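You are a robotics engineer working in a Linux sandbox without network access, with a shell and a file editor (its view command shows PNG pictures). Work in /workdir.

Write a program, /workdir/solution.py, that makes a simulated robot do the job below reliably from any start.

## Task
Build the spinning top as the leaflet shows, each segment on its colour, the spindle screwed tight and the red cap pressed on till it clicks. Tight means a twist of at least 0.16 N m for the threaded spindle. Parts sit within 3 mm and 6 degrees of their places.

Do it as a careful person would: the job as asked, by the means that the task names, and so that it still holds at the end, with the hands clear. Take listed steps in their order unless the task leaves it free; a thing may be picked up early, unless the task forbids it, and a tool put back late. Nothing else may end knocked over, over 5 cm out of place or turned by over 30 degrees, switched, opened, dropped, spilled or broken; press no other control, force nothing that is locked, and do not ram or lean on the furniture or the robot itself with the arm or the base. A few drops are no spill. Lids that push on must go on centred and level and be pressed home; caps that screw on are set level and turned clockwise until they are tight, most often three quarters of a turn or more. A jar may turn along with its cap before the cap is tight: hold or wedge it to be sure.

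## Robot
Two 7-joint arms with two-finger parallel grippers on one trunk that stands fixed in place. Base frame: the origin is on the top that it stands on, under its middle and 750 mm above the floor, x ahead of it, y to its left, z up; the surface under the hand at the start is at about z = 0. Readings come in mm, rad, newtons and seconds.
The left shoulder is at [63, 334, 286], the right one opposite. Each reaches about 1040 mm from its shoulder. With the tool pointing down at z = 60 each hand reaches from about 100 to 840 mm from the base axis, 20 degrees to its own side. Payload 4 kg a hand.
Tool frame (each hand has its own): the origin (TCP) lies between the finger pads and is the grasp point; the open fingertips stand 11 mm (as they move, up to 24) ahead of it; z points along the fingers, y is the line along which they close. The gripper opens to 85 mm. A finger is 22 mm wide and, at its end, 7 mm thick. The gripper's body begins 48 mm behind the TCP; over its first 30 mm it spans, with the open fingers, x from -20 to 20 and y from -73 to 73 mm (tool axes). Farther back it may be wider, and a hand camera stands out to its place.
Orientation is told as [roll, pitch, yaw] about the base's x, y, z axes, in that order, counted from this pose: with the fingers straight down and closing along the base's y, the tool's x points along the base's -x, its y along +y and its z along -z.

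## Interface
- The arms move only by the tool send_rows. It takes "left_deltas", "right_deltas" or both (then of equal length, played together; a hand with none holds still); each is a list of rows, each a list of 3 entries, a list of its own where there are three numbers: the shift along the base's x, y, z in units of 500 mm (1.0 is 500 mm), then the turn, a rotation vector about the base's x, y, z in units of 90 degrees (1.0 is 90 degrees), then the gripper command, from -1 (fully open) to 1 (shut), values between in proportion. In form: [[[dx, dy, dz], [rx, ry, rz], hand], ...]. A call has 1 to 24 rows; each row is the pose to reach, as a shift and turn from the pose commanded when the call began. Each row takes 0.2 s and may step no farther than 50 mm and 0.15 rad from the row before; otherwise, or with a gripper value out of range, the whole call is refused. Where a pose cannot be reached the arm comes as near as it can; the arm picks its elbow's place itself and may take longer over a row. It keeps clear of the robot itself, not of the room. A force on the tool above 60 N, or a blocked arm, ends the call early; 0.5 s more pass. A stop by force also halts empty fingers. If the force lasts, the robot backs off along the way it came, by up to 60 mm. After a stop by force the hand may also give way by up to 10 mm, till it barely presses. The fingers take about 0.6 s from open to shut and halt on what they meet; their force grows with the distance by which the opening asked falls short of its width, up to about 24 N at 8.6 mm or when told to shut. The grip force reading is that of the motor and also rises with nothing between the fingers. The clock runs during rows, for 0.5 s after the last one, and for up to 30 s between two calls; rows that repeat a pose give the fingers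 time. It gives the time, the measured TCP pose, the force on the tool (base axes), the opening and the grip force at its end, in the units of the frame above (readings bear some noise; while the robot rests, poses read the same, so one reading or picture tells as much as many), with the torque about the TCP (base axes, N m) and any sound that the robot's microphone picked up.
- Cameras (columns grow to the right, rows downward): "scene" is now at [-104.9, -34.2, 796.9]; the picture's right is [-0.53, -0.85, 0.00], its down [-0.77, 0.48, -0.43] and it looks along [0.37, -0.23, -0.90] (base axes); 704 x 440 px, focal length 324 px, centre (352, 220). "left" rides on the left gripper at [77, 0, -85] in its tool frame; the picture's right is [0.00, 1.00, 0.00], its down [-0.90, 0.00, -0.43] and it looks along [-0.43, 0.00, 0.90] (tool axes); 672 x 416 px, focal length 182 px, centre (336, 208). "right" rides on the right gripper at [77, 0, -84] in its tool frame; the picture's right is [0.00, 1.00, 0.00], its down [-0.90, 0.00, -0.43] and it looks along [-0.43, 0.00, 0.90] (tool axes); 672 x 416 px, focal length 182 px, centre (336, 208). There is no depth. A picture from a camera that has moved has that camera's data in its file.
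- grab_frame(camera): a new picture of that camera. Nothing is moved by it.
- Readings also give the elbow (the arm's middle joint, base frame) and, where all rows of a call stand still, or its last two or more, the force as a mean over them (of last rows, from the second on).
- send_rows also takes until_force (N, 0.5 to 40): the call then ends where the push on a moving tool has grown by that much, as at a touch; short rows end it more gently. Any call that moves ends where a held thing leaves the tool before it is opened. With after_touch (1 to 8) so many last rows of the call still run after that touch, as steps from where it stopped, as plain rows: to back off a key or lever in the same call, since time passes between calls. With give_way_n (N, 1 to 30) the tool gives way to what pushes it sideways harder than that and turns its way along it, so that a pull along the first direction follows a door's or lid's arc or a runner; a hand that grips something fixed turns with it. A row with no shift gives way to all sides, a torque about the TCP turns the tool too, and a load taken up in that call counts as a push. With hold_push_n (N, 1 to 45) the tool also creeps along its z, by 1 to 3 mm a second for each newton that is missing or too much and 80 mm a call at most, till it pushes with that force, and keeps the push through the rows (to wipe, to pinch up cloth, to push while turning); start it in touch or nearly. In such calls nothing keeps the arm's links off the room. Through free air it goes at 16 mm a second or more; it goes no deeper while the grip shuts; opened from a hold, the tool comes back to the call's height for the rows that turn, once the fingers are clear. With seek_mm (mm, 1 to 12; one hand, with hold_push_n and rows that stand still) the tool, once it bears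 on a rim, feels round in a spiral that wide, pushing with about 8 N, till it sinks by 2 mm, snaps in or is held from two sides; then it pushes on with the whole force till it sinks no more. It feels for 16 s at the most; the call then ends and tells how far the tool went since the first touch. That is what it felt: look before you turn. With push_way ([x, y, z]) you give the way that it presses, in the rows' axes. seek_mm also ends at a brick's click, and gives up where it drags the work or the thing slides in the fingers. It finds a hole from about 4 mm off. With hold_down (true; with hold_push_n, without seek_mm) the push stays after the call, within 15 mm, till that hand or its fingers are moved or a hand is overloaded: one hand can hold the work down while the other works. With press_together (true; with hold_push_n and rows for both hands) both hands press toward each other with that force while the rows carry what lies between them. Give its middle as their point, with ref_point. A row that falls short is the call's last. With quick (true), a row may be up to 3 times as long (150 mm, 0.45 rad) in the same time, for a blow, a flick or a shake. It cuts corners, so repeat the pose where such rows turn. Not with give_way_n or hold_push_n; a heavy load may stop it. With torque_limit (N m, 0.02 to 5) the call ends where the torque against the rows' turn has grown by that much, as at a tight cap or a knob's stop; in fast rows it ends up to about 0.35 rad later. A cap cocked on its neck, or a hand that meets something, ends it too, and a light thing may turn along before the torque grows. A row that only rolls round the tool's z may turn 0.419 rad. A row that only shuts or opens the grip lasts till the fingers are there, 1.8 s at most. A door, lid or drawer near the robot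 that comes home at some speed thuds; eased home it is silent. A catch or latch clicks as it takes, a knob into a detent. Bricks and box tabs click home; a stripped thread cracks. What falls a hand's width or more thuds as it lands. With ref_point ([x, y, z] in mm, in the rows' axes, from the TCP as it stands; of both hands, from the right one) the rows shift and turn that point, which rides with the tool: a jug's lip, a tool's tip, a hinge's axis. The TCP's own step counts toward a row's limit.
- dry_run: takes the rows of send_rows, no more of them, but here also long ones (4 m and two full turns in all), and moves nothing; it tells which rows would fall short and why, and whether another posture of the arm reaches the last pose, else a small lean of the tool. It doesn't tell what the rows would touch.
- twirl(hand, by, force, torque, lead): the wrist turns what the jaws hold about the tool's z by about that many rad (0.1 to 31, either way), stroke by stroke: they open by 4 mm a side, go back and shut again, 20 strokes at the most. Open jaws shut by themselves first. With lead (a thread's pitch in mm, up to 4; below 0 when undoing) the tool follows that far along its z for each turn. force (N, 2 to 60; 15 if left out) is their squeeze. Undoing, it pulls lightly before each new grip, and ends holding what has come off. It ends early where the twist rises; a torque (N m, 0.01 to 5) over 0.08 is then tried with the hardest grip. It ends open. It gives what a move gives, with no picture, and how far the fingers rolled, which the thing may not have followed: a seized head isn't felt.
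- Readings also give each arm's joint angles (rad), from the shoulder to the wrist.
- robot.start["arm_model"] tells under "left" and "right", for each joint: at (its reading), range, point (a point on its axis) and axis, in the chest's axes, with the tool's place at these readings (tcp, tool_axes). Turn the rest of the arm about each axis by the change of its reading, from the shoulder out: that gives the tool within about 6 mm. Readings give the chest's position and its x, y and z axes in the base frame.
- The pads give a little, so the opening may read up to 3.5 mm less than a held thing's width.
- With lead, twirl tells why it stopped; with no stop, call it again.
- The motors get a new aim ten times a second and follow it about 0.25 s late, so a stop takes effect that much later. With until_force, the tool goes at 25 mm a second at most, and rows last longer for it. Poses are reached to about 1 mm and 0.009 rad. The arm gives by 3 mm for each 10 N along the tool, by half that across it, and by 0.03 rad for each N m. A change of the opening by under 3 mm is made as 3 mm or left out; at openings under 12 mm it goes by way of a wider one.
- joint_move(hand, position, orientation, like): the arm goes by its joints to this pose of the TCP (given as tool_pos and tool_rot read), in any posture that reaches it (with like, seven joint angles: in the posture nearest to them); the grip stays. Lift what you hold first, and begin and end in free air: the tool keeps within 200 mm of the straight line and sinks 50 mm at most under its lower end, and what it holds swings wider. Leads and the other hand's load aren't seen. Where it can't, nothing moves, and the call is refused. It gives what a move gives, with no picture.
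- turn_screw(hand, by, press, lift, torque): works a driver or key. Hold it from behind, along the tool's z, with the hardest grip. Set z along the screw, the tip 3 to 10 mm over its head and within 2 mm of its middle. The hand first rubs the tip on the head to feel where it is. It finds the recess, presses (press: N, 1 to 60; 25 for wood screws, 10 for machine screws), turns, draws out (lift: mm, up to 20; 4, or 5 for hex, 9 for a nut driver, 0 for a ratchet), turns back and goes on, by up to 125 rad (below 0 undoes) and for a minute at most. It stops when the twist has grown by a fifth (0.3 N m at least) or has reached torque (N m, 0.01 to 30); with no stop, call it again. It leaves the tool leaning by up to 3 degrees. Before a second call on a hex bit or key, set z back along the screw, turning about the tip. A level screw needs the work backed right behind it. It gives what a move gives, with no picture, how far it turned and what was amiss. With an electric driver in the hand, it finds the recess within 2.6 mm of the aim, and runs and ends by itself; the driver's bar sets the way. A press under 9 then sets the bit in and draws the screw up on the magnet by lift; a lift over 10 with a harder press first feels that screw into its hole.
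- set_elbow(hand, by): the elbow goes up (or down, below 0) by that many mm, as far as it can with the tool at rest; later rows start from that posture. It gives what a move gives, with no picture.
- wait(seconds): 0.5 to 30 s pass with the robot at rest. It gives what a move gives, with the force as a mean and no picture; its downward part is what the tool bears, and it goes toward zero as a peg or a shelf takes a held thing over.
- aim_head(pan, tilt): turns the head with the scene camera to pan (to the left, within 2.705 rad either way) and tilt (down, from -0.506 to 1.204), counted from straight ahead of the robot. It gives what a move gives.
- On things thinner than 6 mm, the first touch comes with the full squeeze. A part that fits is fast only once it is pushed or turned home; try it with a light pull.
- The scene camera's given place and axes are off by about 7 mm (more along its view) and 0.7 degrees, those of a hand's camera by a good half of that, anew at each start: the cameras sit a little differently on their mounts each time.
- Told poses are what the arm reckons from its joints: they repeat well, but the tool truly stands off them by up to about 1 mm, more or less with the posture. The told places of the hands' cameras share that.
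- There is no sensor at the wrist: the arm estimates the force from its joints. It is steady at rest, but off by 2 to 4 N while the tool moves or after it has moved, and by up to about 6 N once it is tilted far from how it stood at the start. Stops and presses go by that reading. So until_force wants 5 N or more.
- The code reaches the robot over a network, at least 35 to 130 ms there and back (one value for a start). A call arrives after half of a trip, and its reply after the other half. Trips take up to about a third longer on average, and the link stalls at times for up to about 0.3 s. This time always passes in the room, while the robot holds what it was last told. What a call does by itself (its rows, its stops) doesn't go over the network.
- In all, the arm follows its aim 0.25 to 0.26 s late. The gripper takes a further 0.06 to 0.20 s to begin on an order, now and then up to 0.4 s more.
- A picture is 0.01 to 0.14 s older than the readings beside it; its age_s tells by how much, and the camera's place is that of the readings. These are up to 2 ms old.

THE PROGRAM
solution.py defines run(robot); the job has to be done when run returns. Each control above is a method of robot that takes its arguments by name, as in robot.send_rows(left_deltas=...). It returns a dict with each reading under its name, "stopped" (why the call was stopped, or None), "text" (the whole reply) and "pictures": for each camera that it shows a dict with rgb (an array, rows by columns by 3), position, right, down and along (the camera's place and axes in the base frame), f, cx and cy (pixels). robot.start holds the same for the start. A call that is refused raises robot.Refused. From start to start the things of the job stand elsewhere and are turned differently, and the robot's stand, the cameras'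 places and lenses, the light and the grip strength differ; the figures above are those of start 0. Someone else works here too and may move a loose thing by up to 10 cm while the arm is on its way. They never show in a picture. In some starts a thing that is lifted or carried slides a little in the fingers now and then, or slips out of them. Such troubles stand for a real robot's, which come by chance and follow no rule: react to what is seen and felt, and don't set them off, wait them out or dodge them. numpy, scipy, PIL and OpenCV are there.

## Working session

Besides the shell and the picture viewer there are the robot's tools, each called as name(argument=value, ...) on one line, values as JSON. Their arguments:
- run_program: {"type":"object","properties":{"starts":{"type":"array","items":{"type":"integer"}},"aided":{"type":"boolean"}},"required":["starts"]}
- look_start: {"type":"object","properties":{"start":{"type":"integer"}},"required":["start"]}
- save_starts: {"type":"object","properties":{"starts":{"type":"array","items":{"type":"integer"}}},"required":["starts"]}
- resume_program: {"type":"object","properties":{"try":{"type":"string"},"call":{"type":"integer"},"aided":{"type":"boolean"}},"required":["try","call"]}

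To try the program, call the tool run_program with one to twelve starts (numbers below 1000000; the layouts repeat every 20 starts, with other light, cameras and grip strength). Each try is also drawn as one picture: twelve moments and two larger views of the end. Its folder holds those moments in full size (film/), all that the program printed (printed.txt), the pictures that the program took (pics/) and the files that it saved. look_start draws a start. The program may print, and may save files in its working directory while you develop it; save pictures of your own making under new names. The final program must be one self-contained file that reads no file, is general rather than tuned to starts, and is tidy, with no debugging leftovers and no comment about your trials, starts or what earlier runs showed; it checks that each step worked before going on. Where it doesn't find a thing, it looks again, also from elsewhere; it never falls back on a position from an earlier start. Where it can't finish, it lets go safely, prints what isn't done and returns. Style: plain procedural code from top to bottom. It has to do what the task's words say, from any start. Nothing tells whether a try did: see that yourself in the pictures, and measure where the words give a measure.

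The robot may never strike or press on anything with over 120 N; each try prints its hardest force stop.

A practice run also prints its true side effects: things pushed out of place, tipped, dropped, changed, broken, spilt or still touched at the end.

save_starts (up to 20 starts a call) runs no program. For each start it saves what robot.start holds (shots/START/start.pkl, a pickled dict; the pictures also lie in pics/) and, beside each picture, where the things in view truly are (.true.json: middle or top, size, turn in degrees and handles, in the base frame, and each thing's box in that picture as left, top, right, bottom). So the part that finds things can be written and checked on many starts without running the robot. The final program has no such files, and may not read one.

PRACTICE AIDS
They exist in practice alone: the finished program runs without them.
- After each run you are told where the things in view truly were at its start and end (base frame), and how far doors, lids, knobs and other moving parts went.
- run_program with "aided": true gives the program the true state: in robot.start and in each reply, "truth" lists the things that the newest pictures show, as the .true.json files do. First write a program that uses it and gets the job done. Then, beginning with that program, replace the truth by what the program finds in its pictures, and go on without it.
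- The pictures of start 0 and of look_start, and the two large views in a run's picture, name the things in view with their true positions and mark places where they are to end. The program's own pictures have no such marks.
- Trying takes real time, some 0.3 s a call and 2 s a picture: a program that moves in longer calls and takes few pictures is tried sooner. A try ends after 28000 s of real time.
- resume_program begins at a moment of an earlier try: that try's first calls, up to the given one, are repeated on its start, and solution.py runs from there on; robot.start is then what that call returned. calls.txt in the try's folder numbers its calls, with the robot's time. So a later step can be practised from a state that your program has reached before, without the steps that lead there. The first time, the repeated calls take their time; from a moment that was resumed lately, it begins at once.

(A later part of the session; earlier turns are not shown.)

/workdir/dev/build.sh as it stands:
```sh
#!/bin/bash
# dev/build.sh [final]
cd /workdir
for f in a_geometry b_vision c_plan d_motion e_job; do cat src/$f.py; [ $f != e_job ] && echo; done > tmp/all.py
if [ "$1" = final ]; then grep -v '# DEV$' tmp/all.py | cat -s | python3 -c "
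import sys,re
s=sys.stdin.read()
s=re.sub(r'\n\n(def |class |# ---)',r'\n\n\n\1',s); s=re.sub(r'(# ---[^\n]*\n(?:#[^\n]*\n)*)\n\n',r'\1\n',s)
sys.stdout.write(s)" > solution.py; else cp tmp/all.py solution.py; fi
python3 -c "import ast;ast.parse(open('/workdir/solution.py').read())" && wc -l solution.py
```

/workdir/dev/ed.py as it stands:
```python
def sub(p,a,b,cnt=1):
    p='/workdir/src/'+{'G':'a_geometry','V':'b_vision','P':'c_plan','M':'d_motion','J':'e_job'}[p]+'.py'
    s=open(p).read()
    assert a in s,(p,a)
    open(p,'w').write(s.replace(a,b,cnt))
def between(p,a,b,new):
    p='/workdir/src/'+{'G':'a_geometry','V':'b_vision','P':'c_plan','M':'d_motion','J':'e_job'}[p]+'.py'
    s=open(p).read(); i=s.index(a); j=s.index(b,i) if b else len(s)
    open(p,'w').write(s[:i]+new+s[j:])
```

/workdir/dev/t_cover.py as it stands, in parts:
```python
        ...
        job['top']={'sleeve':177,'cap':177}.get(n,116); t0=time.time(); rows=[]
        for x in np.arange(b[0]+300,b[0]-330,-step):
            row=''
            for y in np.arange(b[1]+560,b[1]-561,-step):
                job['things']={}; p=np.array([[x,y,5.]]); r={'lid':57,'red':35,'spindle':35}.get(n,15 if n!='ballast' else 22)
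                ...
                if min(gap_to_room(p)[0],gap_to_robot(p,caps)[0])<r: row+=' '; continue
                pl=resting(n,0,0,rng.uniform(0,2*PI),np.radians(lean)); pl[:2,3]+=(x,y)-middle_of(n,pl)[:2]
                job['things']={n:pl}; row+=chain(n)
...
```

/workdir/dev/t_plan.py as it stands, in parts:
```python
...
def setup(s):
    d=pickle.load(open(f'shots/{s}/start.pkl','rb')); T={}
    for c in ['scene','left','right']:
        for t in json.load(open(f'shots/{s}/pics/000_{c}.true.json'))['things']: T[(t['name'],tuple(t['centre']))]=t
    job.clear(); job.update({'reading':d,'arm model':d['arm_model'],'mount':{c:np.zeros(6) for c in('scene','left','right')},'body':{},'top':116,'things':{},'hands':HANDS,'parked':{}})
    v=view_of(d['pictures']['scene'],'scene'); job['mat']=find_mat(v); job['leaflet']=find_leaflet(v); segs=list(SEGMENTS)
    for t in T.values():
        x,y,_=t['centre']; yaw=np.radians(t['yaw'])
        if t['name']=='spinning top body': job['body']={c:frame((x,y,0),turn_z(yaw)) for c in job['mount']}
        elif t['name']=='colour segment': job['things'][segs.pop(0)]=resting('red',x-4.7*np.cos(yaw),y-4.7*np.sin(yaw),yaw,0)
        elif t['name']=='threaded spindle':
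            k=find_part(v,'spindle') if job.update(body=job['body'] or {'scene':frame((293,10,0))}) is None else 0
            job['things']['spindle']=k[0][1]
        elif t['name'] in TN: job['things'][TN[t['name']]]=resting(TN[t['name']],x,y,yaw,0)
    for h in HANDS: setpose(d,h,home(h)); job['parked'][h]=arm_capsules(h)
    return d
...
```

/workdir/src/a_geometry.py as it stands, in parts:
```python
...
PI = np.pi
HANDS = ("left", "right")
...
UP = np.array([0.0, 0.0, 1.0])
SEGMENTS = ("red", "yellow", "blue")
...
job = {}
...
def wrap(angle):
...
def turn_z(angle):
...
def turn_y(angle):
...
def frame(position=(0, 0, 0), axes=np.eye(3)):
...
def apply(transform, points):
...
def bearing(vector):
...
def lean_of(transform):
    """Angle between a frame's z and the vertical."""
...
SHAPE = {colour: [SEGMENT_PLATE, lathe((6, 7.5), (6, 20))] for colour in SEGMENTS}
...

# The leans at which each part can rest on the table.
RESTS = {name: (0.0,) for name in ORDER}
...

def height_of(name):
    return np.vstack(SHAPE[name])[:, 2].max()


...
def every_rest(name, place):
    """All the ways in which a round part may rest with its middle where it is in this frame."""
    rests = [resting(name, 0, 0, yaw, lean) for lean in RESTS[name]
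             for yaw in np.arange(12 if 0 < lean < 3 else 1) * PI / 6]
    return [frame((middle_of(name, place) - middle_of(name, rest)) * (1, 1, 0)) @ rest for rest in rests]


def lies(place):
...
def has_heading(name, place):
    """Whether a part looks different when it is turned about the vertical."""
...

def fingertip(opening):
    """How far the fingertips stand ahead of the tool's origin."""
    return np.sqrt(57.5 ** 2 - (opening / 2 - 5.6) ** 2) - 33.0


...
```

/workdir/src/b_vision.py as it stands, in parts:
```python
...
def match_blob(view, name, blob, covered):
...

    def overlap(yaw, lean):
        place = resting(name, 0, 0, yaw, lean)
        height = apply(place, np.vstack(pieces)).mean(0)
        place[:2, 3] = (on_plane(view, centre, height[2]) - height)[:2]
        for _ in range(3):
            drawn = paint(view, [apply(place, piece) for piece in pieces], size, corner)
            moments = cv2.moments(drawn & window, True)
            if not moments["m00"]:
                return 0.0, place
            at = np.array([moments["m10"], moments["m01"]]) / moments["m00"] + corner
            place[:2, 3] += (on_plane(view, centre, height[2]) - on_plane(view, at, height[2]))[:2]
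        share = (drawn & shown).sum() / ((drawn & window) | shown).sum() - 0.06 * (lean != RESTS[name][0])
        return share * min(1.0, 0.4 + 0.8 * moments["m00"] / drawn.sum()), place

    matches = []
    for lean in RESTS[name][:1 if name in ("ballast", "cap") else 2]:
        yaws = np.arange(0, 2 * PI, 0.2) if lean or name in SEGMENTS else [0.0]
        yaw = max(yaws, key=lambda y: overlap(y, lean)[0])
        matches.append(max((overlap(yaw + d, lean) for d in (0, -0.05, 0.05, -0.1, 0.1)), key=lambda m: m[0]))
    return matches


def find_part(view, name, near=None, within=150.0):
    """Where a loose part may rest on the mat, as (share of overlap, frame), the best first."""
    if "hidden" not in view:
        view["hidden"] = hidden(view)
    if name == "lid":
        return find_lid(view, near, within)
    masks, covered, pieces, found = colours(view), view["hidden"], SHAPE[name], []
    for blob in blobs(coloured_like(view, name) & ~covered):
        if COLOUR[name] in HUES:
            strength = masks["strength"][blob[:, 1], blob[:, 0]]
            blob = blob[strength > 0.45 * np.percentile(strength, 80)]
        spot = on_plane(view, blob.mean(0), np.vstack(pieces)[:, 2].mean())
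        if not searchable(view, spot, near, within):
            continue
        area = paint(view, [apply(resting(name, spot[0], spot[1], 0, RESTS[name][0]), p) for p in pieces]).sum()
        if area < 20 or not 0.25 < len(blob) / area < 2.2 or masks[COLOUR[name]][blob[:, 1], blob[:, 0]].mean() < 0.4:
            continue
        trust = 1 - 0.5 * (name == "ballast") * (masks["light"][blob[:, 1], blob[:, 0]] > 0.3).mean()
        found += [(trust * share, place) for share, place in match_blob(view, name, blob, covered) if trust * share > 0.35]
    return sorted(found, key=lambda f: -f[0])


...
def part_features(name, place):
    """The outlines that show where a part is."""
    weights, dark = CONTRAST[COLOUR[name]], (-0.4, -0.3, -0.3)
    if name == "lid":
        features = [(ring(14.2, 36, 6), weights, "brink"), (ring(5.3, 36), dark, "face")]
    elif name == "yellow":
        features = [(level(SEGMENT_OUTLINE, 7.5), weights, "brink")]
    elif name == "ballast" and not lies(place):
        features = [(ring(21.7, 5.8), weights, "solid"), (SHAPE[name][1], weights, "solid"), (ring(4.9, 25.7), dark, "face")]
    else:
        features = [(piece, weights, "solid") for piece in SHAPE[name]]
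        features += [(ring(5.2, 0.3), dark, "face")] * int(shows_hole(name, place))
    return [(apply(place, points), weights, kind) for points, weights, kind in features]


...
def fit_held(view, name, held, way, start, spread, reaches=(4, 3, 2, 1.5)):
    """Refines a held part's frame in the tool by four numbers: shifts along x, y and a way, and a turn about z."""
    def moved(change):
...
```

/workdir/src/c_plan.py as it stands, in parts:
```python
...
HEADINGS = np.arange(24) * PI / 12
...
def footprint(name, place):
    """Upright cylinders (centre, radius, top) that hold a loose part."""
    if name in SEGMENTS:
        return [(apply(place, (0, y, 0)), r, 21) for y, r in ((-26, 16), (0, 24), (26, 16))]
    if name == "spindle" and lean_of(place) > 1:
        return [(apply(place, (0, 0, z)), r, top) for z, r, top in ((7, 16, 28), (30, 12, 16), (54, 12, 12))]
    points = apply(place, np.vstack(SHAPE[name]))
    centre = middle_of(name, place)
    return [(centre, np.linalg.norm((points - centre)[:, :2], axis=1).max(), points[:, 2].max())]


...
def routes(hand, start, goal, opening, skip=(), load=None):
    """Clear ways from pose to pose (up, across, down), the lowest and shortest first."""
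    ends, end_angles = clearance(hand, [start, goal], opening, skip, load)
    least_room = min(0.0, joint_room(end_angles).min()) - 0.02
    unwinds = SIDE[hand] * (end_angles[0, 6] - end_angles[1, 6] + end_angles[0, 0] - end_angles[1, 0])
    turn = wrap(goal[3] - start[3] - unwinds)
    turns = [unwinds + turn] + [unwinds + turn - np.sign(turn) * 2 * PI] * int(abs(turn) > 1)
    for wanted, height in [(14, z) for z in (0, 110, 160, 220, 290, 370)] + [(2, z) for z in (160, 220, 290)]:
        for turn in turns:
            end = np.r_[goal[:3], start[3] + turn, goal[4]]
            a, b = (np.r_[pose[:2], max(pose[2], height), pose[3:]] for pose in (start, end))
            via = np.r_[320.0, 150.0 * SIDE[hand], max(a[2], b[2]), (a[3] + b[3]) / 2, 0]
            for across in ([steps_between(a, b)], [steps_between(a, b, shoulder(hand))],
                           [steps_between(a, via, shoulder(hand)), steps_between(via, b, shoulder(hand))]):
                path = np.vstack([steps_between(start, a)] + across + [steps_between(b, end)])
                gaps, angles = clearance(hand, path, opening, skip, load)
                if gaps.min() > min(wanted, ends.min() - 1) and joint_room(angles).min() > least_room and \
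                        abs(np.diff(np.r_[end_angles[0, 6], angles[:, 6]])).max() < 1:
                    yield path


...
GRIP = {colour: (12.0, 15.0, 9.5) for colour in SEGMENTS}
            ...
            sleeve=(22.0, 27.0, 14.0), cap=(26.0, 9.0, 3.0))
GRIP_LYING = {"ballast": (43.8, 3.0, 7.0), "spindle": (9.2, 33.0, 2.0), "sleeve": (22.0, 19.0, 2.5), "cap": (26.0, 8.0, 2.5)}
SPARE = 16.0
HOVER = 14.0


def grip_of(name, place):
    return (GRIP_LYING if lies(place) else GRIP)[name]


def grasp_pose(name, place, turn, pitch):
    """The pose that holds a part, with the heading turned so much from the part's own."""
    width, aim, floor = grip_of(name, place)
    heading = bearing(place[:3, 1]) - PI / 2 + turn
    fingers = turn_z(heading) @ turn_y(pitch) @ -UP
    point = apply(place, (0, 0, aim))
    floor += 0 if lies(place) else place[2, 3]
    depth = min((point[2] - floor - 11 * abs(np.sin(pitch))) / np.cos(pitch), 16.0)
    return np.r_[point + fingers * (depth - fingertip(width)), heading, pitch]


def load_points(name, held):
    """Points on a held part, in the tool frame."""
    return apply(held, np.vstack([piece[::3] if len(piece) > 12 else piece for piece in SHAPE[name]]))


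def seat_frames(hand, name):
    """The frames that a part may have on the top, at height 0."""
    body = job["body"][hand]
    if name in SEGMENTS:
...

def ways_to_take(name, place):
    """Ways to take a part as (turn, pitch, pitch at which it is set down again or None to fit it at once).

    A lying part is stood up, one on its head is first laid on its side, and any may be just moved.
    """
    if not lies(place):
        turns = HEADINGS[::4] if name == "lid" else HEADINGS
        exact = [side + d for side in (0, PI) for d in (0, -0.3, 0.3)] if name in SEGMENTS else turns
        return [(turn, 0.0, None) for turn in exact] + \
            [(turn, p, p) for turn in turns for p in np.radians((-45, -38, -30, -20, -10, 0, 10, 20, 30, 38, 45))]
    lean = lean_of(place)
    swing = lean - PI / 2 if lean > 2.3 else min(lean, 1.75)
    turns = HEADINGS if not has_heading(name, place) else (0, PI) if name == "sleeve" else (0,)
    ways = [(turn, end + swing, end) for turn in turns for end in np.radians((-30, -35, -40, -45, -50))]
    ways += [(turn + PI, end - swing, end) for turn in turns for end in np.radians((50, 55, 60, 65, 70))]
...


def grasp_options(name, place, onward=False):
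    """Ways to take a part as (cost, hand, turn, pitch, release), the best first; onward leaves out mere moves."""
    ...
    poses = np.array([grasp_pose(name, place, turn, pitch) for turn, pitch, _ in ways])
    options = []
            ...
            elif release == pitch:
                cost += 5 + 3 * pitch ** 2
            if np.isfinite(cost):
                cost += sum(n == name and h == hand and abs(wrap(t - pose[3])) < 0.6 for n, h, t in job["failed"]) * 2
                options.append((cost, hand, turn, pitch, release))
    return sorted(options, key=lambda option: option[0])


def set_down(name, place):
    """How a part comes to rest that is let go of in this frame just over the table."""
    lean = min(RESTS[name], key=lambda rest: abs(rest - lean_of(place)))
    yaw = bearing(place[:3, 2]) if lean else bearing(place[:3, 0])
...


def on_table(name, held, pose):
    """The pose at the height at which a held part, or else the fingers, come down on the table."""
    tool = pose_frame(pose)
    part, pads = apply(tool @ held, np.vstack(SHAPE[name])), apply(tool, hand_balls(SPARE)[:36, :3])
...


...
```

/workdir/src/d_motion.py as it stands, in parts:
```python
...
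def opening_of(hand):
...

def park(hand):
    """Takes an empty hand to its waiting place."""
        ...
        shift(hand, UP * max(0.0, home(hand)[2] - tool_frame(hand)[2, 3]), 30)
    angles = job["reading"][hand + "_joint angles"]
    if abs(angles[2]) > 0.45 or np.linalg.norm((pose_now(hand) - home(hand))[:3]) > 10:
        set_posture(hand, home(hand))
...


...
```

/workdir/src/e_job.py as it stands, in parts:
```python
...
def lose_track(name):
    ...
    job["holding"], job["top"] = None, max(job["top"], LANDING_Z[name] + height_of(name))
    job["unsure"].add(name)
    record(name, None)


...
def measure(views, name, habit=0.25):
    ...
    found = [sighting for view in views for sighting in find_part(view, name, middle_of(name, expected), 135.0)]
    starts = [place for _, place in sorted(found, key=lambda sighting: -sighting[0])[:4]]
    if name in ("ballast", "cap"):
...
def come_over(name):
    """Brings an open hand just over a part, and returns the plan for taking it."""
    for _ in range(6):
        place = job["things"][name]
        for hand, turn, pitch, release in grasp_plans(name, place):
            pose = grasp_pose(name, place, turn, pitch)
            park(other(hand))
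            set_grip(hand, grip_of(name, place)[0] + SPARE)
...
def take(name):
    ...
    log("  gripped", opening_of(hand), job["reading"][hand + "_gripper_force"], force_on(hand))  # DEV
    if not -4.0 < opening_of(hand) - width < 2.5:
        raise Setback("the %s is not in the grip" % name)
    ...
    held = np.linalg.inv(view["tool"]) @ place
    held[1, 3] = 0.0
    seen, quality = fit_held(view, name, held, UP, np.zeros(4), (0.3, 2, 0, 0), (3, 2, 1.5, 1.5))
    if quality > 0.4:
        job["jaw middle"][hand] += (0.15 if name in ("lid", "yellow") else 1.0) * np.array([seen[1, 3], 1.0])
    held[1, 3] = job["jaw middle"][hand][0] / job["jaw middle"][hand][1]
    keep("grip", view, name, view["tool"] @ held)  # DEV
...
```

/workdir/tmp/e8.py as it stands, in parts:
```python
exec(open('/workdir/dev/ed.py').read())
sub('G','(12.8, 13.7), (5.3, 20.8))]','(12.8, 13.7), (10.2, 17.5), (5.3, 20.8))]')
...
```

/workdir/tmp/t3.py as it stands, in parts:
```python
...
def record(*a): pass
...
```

```bash
cd /workdir; pkill -f t_cover; cp -r src tmp/src_ctx5b; python3 - <<'E'
exec(open('/workdir/dev/ed.py').read())
between('G','# The leans at which','def height_of','''# How each part can rest on the table, in degrees: its lean and, for a segment, which edge is down.
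RESTS = {colour: [(0, 0), (90, -30), (90, 30), (90, 180), (139, -30), (139, 30), (124, 180), (180, 0)]
         for colour in SEGMENTS}
RESTS.update(ballast=[(0, 0), (123, 0)], lid=[(0, 0)], spindle=[(100, 0), (0, 0)], sleeve=[(0, 0), (90, 0)],
             cap=[(0, 0), (90, 0), (146, 0), (180, 0)])


def resting(name, x, y, yaw, rest):
    """The frame of a part that rests on the table with its origin over x, y."""
    lean, spin = np.radians(rest)
    axes = turn_z(yaw) @ turn_y(lean) @ turn_z(spin)
    return frame((x, y, -(np.vstack(SHAPE[name]) @ axes[2]).min()), axes)


''')
between('G','''    rests = [resting(name, 0, 0, yaw, lean)''','''    return [frame((middle_of''','''    rests = [resting(name, 0, 0, yaw, rest) for rest in RESTS[name]
             for yaw in np.arange(12 if rest[0] % 180 else 1) * PI / 6]
''')
sub('G','''def fingertip(''','''def heading_of(place):
    """The way in which a part leans, or that of its x if it does not."""
    return bearing(place[:3, 2]) if abs(place[2, 2]) < 0.997 else bearing(place[:3, 1]) - PI / 2


def fingertip(''')
sub('V','''    def overlap(yaw, lean):
        place = resting(name, 0, 0, yaw, lean)''','''    def overlap(yaw, rest):
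        place = resting(name, 0, 0, yaw, rest)''')
sub('V','0.06 * (lean != RESTS[name][0])','0.06 * (rest != RESTS[name][0])')
between('V','''    matches = []
''','''    return matches''','''    matches, any_rest = [], name in ("spindle", "sleeve") or name in SEGMENTS and name in job["unsure"]
    for rest in RESTS[name] if any_rest else RESTS[name][:1]:
        yaws = np.arange(0, 2 * PI, 0.2) if rest[0] or name in SEGMENTS else [0.0]
        yaw = max(yaws, key=lambda y: overlap(y, rest)[0])
        matches.append(max((overlap(yaw + d, rest) for d in (0, -0.05, 0.05, -0.1, 0.1)), key=lambda m: m[0]))
''')
sub('V','not 0.25 < len(blob) / area','not 0.2 < len(blob) / area')
sub('V','''    elif name == "yellow":''','''    elif name == "yellow" and not lies(place):''')
sub('P','''    if name in SEGMENTS:
        return [(apply(place, (0, y, 0))''','''    if name in SEGMENTS and lean_of(place) < 0.1:
        return [(apply(place, (0, y, 0))''')
sub('P','''    least_room = min(''','''    if ends[1] < -3:
        return
    least_room = min(''')
between('P','GRIP_LYING =','def load_points','''GRIP_LYING = {"ballast": (43.8, 3.0, 7.0), "spindle": (9.2, 33.0, 2.0), "sleeve": (22.0, 19.0, 2.5), "cap": (26.0, 8.0, 2.5)}
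# A segment that lies on its knob is held by its faces if it is steep, and else by two edges.
GRIP_FACES, GRIP_EDGES = (24.0, 4.0, 23.0), (41.0, 4.0, 2.5)
SPARE = 16.0
HOVER = 14.0


def grip_of(name, place):
    if name in SEGMENTS and lean_of(place) > 1.9:
        return GRIP_FACES if lean_of(place) < 2.3 else GRIP_EDGES
    return GRIP_LYING[name] if name in GRIP_LYING and lies(place) else GRIP[name]


def grasp_pose(name, place, turn, pitch):
    """The pose that holds a part, with the heading turned so much from the part's own."""
    width, aim, floor = grip_of(name, place)
    heading, point = heading_of(place) + turn, apply(place, (0, 0, aim))
    across, _, back = (turn_z(heading) @ turn_y(pitch)).T
    if grip_of(name, place) is GRIP[name]:
        sine, cosine = across @ place[:3, 2], max(back @ place[:3, 2], 0.05)
        depth = max((aim - floor - 11 * abs(sine)) / cosine, 4.0)
        point = point + across * (11 * abs(sine) + depth * cosine - aim + floor) * sine / (sine ** 2 + 1e-6)
    else:
        depth = min((point[2] - floor - 11 * abs(np.sin(pitch))) / np.cos(pitch), 16.0)
    return np.r_[point - back * (depth - fingertip(width)), heading, pitch]


''')
between('P','def ways_to_take','def grasp_options','''def closing_turns(name, place):
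    """The turns from a leaning part's own heading at which the jaws meet it squarely."""
    if grip_of(name, place) is GRIP_FACES:
        return [PI / 2]
    if grip_of(name, place) is GRIP_EDGES:
        pairs = [place[:3, :3] @ turn_z(side * PI / 6) for side in (-1, 1)]
        return [bearing(pair[:, 1]) - heading_of(place) for pair in pairs
                if abs(turn_z(bearing(pair[:, 1]))[:, 1] @ pair[:, 0]) > 0.83]
    return [0.0] if has_heading(name, place) else HEADINGS[:12]


def ways_to_take(name, place):
    """Ways to take a part as (turn, pitch, pitch at which it is set down again or None to fit it at once).

    A leaning part is swung upright, a cap on its head is first laid on its side, and any may be just moved.
    """
    if lean_of(place) < 0.08:
        turns = HEADINGS[::4] if name == "lid" else HEADINGS
        exact = [side + d for side in (0, PI) for d in (0, -0.3, 0.3)] if name in SEGMENTS else turns
        return [(turn, 0.0, None) for turn in exact] + \\
            [(turn, p, p) for turn in turns for p in np.radians((-45, -38, -30, -20, -10, 0, 10, 20, 30, 38, 45))]
    ways = []
    for turn in [turn + side for turn in closing_turns(name, place) for side in (0, PI)]:
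        axis = turn_z(-heading_of(place) - turn) @ place[:3, 2]
        lean = np.arctan2(axis[0], axis[2])
        swing = lean - np.sign(lean) * PI / 2 if name == "cap" and abs(lean) > 2.3 else np.clip(lean, -1.75, 1.75)
        if grip_of(name, place) is GRIP_FACES:
            ways.append((turn, 0.0, 0.0))
            continue
        swings = (swing, -swing) if name == "sleeve" and abs(abs(lean) - PI / 2) < 0.1 or abs(lean) > 3.1 else (swing,)
        ways += [(turn, end + s, end) for s in swings for end in np.radians(np.arange(-50, 71, 5)) if -0.88 < end + s < 1.23]
        ways += [(turn, p, p) for p in np.radians(np.arange(-30, 61, 15)) if lies(place) and name not in SEGMENTS]
    return ways


''')
sub('P','''                cost += 5 + 3 * pitch ** 2
''','''                cost += 5 + 3 * pitch ** 2
            else:
                cost += 0.3 * (pitch ** 2 + release ** 2)
''')
between('P','''    lean = min(RESTS[name]''','''

def on_table''','''    rests = RESTS[name][:1] if name in SEGMENTS else RESTS[name]
    rest = min(rests, key=lambda rest: abs(np.radians(rest[0]) - lean_of(place)))
    return resting(name, place[0, 3], place[1, 3], bearing(place[:3, 2 if rest[0] else 0]), rest)
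''')
sub('M','''    angles = job["reading"][hand + "_joint angles"]
    if abs(angles[2]) > 0.45 or np''','''    if twisted(hand) or abs(job["reading"][hand + "_joint angles"][2]) > 0.45 or np''')
sub('M','''def park(hand):''','''def twisted(hand):
    """Whether the wrist has flipped into the posture that leaves the hand little room to turn."""
    angles = job["reading"][hand + "_joint angles"]
    return angles[5] < 0 or abs(wrap(angles[4])) > 2.4


def park(hand):''')
sub('J','''    for _ in range(6):
        place = job["things"][name]
''','''    for _ in range(6):
        for hand in filter(twisted, HANDS):
            park(hand)
        place = job["things"][name]
''')
sub('J','key=lambda sighting: -sighting[0])[:4]]','key=lambda sighting: -sighting[0])[:4 * len(views)]]')
sub('J','''        record(name, None)
        for view in views:''','''        job["unsure"].add(name)
        record(name, None)
        for view in views:''')
sub('J','''    if not -4.0 < opening_of(hand) - width < 2.5:''','''    slack = 20.0 if grip_of(name, place) in (GRIP_FACES, GRIP_EDGES) else 0.0
    if not -4.0 - slack < opening_of(hand) - width < 2.5 + slack or opening_of(hand) < 4:''')
sub('J','''    if quality > 0.4:
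        job["jaw middle"]''','''    if quality > 0.4 and not slack:
        job["jaw middle"]''')
sub('J','''    held[1, 3] = 0.0
    seen, quality = fit_held(view, name, held, UP, np.zeros(4), (0.3, 2, 0, 0), (3, 2, 1.5, 1.5))
''','''    held[1, 3] -= apply(held, (0, 0, grip_of(name, place)[1]))[1]
    seen, quality = fit_held(view, name, held, UP, np.zeros(4), (0.3, 2, 0, 0), (3, 2, 1.5, 1.5))
''')
sub('J','np.array([seen[1, 3], 1.0])','np.array([(seen - held)[1, 3], 1.0])')
sub('J','''    held[1, 3] = job["jaw middle"][hand][0] /''','''    held[1, 3] += job["jaw middle"][hand][0] /''')
E
sed -i 's/resting(\([^()]*\),0)/resting(\1,(0,0))/g; s/resting(.red.,x-4.7\*np.cos(yaw),y-4.7\*np.sin(yaw),yaw,0)/resting("red",x-4.7*np.cos(yaw),y-4.7*np.sin(yaw),yaw,(0,0))/' dev/t_plan.py
sed -i "s/'parked':{}})/'parked':{},'unsure':set()})/" dev/t_plan.py
sed -i 's/np.radians(lean))/lean)/; s/^CASES=.*/CASES=[(n,r) for n in ("ballast","red","lid","spindle","sleeve","cap") for r in RESTS[n]]/; s/.%s%d.%c in/"%s%d"%(c[0],c[1][0]) in/' dev/t_cover.py
sed -i 's/np.arange(b\[1\]+560,b\[1\]-561,-step)/np.arange(b[1]+450,b[1]-451,-step)/; s/np.arange(b\[0\]+300,b\[0\]-330,-step)/np.arange(b[0]+150,b[0]-260,-step)/; s/print(.\\n..join(rows),flush=True)/print(" ".join(r[5:] for r in rows),flush=True)/' dev/t_cover.py
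dev/build.sh; (timeout 560 python3 dev/t_cover.py 12 100 red90,red139,red124,red180,red0 > tmp/c1.txt 2>&1 &  timeout 560 python3 dev/t_cover.py 12 100 spindle100,sleeve90,cap90,cap146,cap180,ballast123 > tmp/c2.txt 2>&1; wait); cat tmp/c1.txt tmp/c2.txt
```

```text
1806 solution.py
start 12 [293.  10.   0.] [580.  -12.   -0.2] [ -40.  750. -600.  670.]
red (0, 0) 33s
|00000   00| |0000  0000| |1100  0001| |1 100000 1| |1  0  01 1|
red (90, -30) 73s
|11X1X   11| |1X11  111X| |1111  X111| |1 X11XXX X| |X  X  1X 1|
red (90, 30) 96s
|1111X   11| |X111  111X| |1111  1111| |1 11X111 X| |X  X  11 1|
red (90, 180) 94s
|111X1   1X| |X111  1111| |X11X  X11X| |X 111X1X 1| |1  1  1X X|
red (139, -30) 72s
|X1X11   11| |X111  111X| |11XX  1X11| |X 1X1111 X| |X  1  XX 1|
red (139, 30) 93s
|1111X   1X| |1111  1111| |1111  11XX| |X 1111XX X| |1  X  X1 1|
red (124, 180) 36s
|11111   11| |1111  1111| |XX11  111X| |X 11111X X| |X  1  1X X|
start 12 [293.  10.   0.] [580.  -12.   -0.2] [ -40.  750. -600.  670.]
ballast (123, 0) 216s
|111222 212| |1111  1111| |2221  2222| |21112121X2| |X X1  11 1|
spindle (100, 0) 220s
|21112   21| |1111  1211| |2111  1112| |2 112222 1| |1  1  11 1|
```

```bash
cd /workdir && ls && wc -l src/*.py && cat dev/build.sh && ls runs | tail -20
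```

```text
dev
pics
runs
shots
solution.py
src
start0
tmp
  201 src/a_geometry.py
  470 src/b_vision.py
  375 src/c_plan.py
  166 src/d_motion.py
  590 src/e_job.py
 1802 total
#!/bin/bash
# dev/build.sh [final]
cd /workdir
for f in a_geometry b_vision c_plan d_motion e_job; do cat src/$f.py; [ $f != e_job ] && echo; done > tmp/all.py
if [ "$1" = final ]; then grep -v '# DEV$' tmp/all.py | cat -s | python3 -c "
import sys,re
s=sys.stdin.read()
s=re.sub(r'\n\n(def |class |# ---)',r'\n\n\n\1',s); s=re.sub(r'(# ---[^\n]*\n(?:#[^\n]*\n)*)\n\n',r'\1\n',s)
sys.stdout.write(s)" > solution.py; else cp tmp/all.py solution.py; fi
python3 -c "import ast;ast.parse(open('/workdir/solution.py').read())" && wc -l solution.py
016_start4
016_start5
016_start6
016_start7
017_start11
017_start2
017_start8
017_start9
018_start10
018_start12
018_start13
018_start14
018_start15
018_start16
019_start10
019_start13
019_start14
019_start17
019_start18
019_start19
```

```bash
cd /workdir && cat src/a_geometry.py
```

```text
"""Builds the spinning top: ballast, three segments, lid, spindle, sleeve, cap.

Lengths are in mm, angles in rad. A frame is a 4 x 4 matrix in the base frame.
A part's own frame has its origin in the middle of its underside (under the
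knob for a segment) and z along its axis.
"""
import cv2
import numpy as np
from scipy.spatial.transform import Rotation

PI = np.pi
HANDS = ("left", "right")
SIDE = {"left": 1.0, "right": -1.0}
FINGERS_DOWN = np.diag([-1.0, 1.0, -1.0])
UP = np.array([0.0, 0.0, 1.0])

SEGMENTS = ("red", "yellow", "blue")
ORDER = ("ballast",) + SEGMENTS + ("lid", "spindle", "sleeve", "cap")

# The body: its colour patches, counted anticlockwise from the red one, and its rim.
FLOOR_Z, RIM_Z, RIM_RADIUS, POST_Z = 64.3, 74.3, 51.85, 116.0
PATCH = np.array([[45.7, 0], [30.9, 21.65], [22.5, 16.9], [30.4, 0], [22.5, -16.9], [30.9, -21.65]])
SEGMENT_SEAT = 25.8
LEAFLET_WIDTH, LEAFLET_DEPTH, LEAFLET_HEIGHT = 420.0, 193.0, 265.0

# What the program knows: the robot, its last reading and all that it has seen.
job = {}


# ---------------------------------------------------------------- geometry

def wrap(angle):
    return (angle + PI) % (2 * PI) - PI


def turn_z(angle):
    c, s = np.cos(angle), np.sin(angle)
    return np.array([[c, -s, 0], [s, c, 0], [0, 0, 1.0]])


def turn_y(angle):
    c, s = np.cos(angle), np.sin(angle)
    return np.array([[c, 0, s], [0, 1.0, 0], [-s, 0, c]])


def turn_by(vector):
    return cv2.Rodrigues(np.asarray(vector, float))[0]


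def frame(position=(0, 0, 0), axes=np.eye(3)):
    result = np.eye(4)
    result[:3, :3], result[:3, 3] = axes, position
    return result


def apply(transform, points):
    return np.asarray(points, float) @ transform[:3, :3].T + transform[:3, 3]


def nudge(transform, change):
    """Shifts a frame by change[:3] and turns it about its origin by change[3:]."""
    return frame(transform[:3, 3] + change[:3], turn_by(change[3:6]) @ transform[:3, :3])


def bearing(vector):
    return np.arctan2(vector[1], vector[0])


def lean_of(transform):
    """Angle between a frame's z and the vertical."""
    return np.arccos(np.clip(transform[2, 2], -1, 1))


def ring(radius, z, corners=36):
    angle = np.arange(corners) * 2 * PI / corners
    return np.stack([radius * np.cos(angle), radius * np.sin(angle), np.full(corners, float(z))], 1)


def lathe(*profile, corners=36):
    return np.vstack([ring(radius, z, corners) for radius, z in profile])


def level(outline, z):
    return np.c_[outline, np.full(len(outline), float(z))]


def box(xs, ys, zs):
    return np.array([[x, y, z] for x in xs for y in ys for z in zs], float)


def distance_to_line(points, a, b):
    along = np.clip((points - a) @ (b - a) / max((b - a) @ (b - a), 1e-9), 0, 1)
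    return np.linalg.norm(points - a - along[..., None] * (b - a), axis=-1)


# Each part as a list of convex pieces.
SEGMENT_OUTLINE = np.array([[23.85, 0], [0, 41.2], [-14.55, 16], [-14.55, -16], [0, -41.2]])
SEGMENT_PLATE = np.vstack([level(SEGMENT_OUTLINE, 7.5), level(SEGMENT_OUTLINE, 2.1), level(0.85 * SEGMENT_OUTLINE, 0)])
SHAPE = {colour: [SEGMENT_PLATE, lathe((6, 7.5), (6, 20))] for colour in SEGMENTS}
SHAPE["ballast"] = [lathe((21, 0), (21.9, 1), (21.9, 5), (21, 6)), lathe((9, 6), (9, 25), (8.2, 26))]
SHAPE["lid"] = [lathe((57, 0), (57, 20), corners=6), lathe((14.2, 20), (14.2, 36), corners=6)]
SHAPE["spindle"] = [lathe((12, 0), (13.1, 1.1), (13.1, 15.5)), lathe((4.6, 15.5), (4.6, 64), (2.8, 66))]
SHAPE["sleeve"] = [lathe((10.3, 0), (11, 0.7), (11, 37.3), (10.3, 38))]
SHAPE["cap"] = [lathe((12, 0), (12.8, 1), (12.8, 13.7), (10.2, 17.5), (5.3, 20.8))]
COLOUR = dict({colour: colour for colour in SEGMENTS},
              ballast="grey", lid="white", spindle="green", sleeve="orange", cap="red")

# How each part can rest on the table, in degrees: its lean and, for a segment, which edge is down.
RESTS = {colour: [(0, 0), (90, -30), (90, 30), (90, 180), (139, -30), (139, 30), (124, 180), (180, 0)]
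         for colour in SEGMENTS}
RESTS.update(ballast=[(0, 0), (123, 0)], lid=[(0, 0)], spindle=[(100, 0), (0, 0)], sleeve=[(0, 0), (90, 0)],
             cap=[(0, 0), (90, 0), (146, 0), (180, 0)])


def resting(name, x, y, yaw, rest):
    """The frame of a part that rests on the table with its origin over x, y."""
    lean, spin = np.radians(rest)
    axes = turn_z(yaw) @ turn_y(lean) @ turn_z(spin)
    return frame((x, y, -(np.vstack(SHAPE[name]) @ axes[2]).min()), axes)


def height_of(name):
    return np.vstack(SHAPE[name])[:, 2].max()


def middle_of(name, place):
    return apply(place, (0, 0, height_of(name) / 2))


def every_rest(name, place):
    """All the ways in which a round part may rest with its middle where it is in this frame."""
    rests = [resting(name, 0, 0, yaw, rest) for rest in RESTS[name]
             for yaw in np.arange(12 if rest[0] % 180 else 1) * PI / 6]
    return [frame((middle_of(name, place) - middle_of(name, rest)) * (1, 1, 0)) @ rest for rest in rests]


def lies(place):
    return lean_of(place) > 0.8


def shows_hole(name, place):
    """Whether a part lies with the hole in its underside turned up."""
    return name in ("ballast", "cap") and lean_of(place) > 2


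def has_heading(name, place):
    """Whether a part looks different when it is turned about the vertical."""
    return name in SEGMENTS + ("lid",) or abs(place[2, 2]) < 0.98


def heading_of(place):
    """The way in which a part leans, or that of its x if it does not."""
    return bearing(place[:3, 2]) if abs(place[2, 2]) < 0.997 else bearing(place[:3, 1]) - PI / 2


def fingertip(opening):
    """How far the fingertips stand ahead of the tool's origin."""
    return np.sqrt(57.5 ** 2 - (opening / 2 - 5.6) ** 2) - 33.0


def tool_frame(hand):
    reading = job["reading"]
    axes = Rotation.from_euler("xyz", reading[hand + "_tool_rot"]).as_matrix() @ FINGERS_DOWN
    return frame(reading[hand + "_tool_pos"], axes)


def arm_points(hand):
    """A point on each joint's axis, as the arm stands now."""
    model, reading = job["arm model"][hand], job["reading"]
    link, points = frame(reading["chest position"], np.array(reading["chest axes"]).T), []
    for point, axis, at, angle in zip(model["point"], model["axis"], model["at"],
                                      reading[hand + "_joint angles"]):
        points.append(apply(link, point))
        turn = turn_by(np.array(axis) * (angle - at))
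        link = link @ frame(point - turn @ point, turn)
    return np.array(points)


def arm_capsules(hand):
    """The arm's base, links and hand as (end, end, radius)."""
    joints, tool = arm_points(hand), tool_frame(hand)
    return [(joints[0] * (1, 1, 0), joints[0], 50), (joints[0], joints[1], 62), (joints[1], joints[3], 68),
            (joints[3], joints[5], 60), (joints[5], apply(tool, (0, 0, -80)), 58),
            (apply(tool, (0, -50, -50)), apply(tool, (0, 50, -50)), 45),
            (apply(tool, (70, 0, -95)), apply(tool, (50, 0, -175)), 45)]


MAST = [(np.array([0.0, 0, 0]), np.array([0.0, 0, 35]), 52), (np.array([38.0, 0, 75]), np.array([-40.0, 0, 90]), 38),
        (np.array([-15.0, 0, 90]), np.array([-100.0, 0, 600]), 32)]


def leaflet_corners(place):
    """Foot, foot, top, top of the leaflet's face; place is x, y and yaw of its middle."""
    x, y = LEAFLET_DEPTH / 2, LEAFLET_WIDTH / 2
    corners = [[-x, -y, 0], [-x, y, 0], [x, y, LEAFLET_HEIGHT], [x, -y, LEAFLET_HEIGHT]]
    return apply(frame((place[0], place[1], 0), turn_z(place[2])), corners)


def patch_points(index):
    return level(PATCH, FLOOR_Z) @ turn_z(index * 2 * PI / 3).T
```

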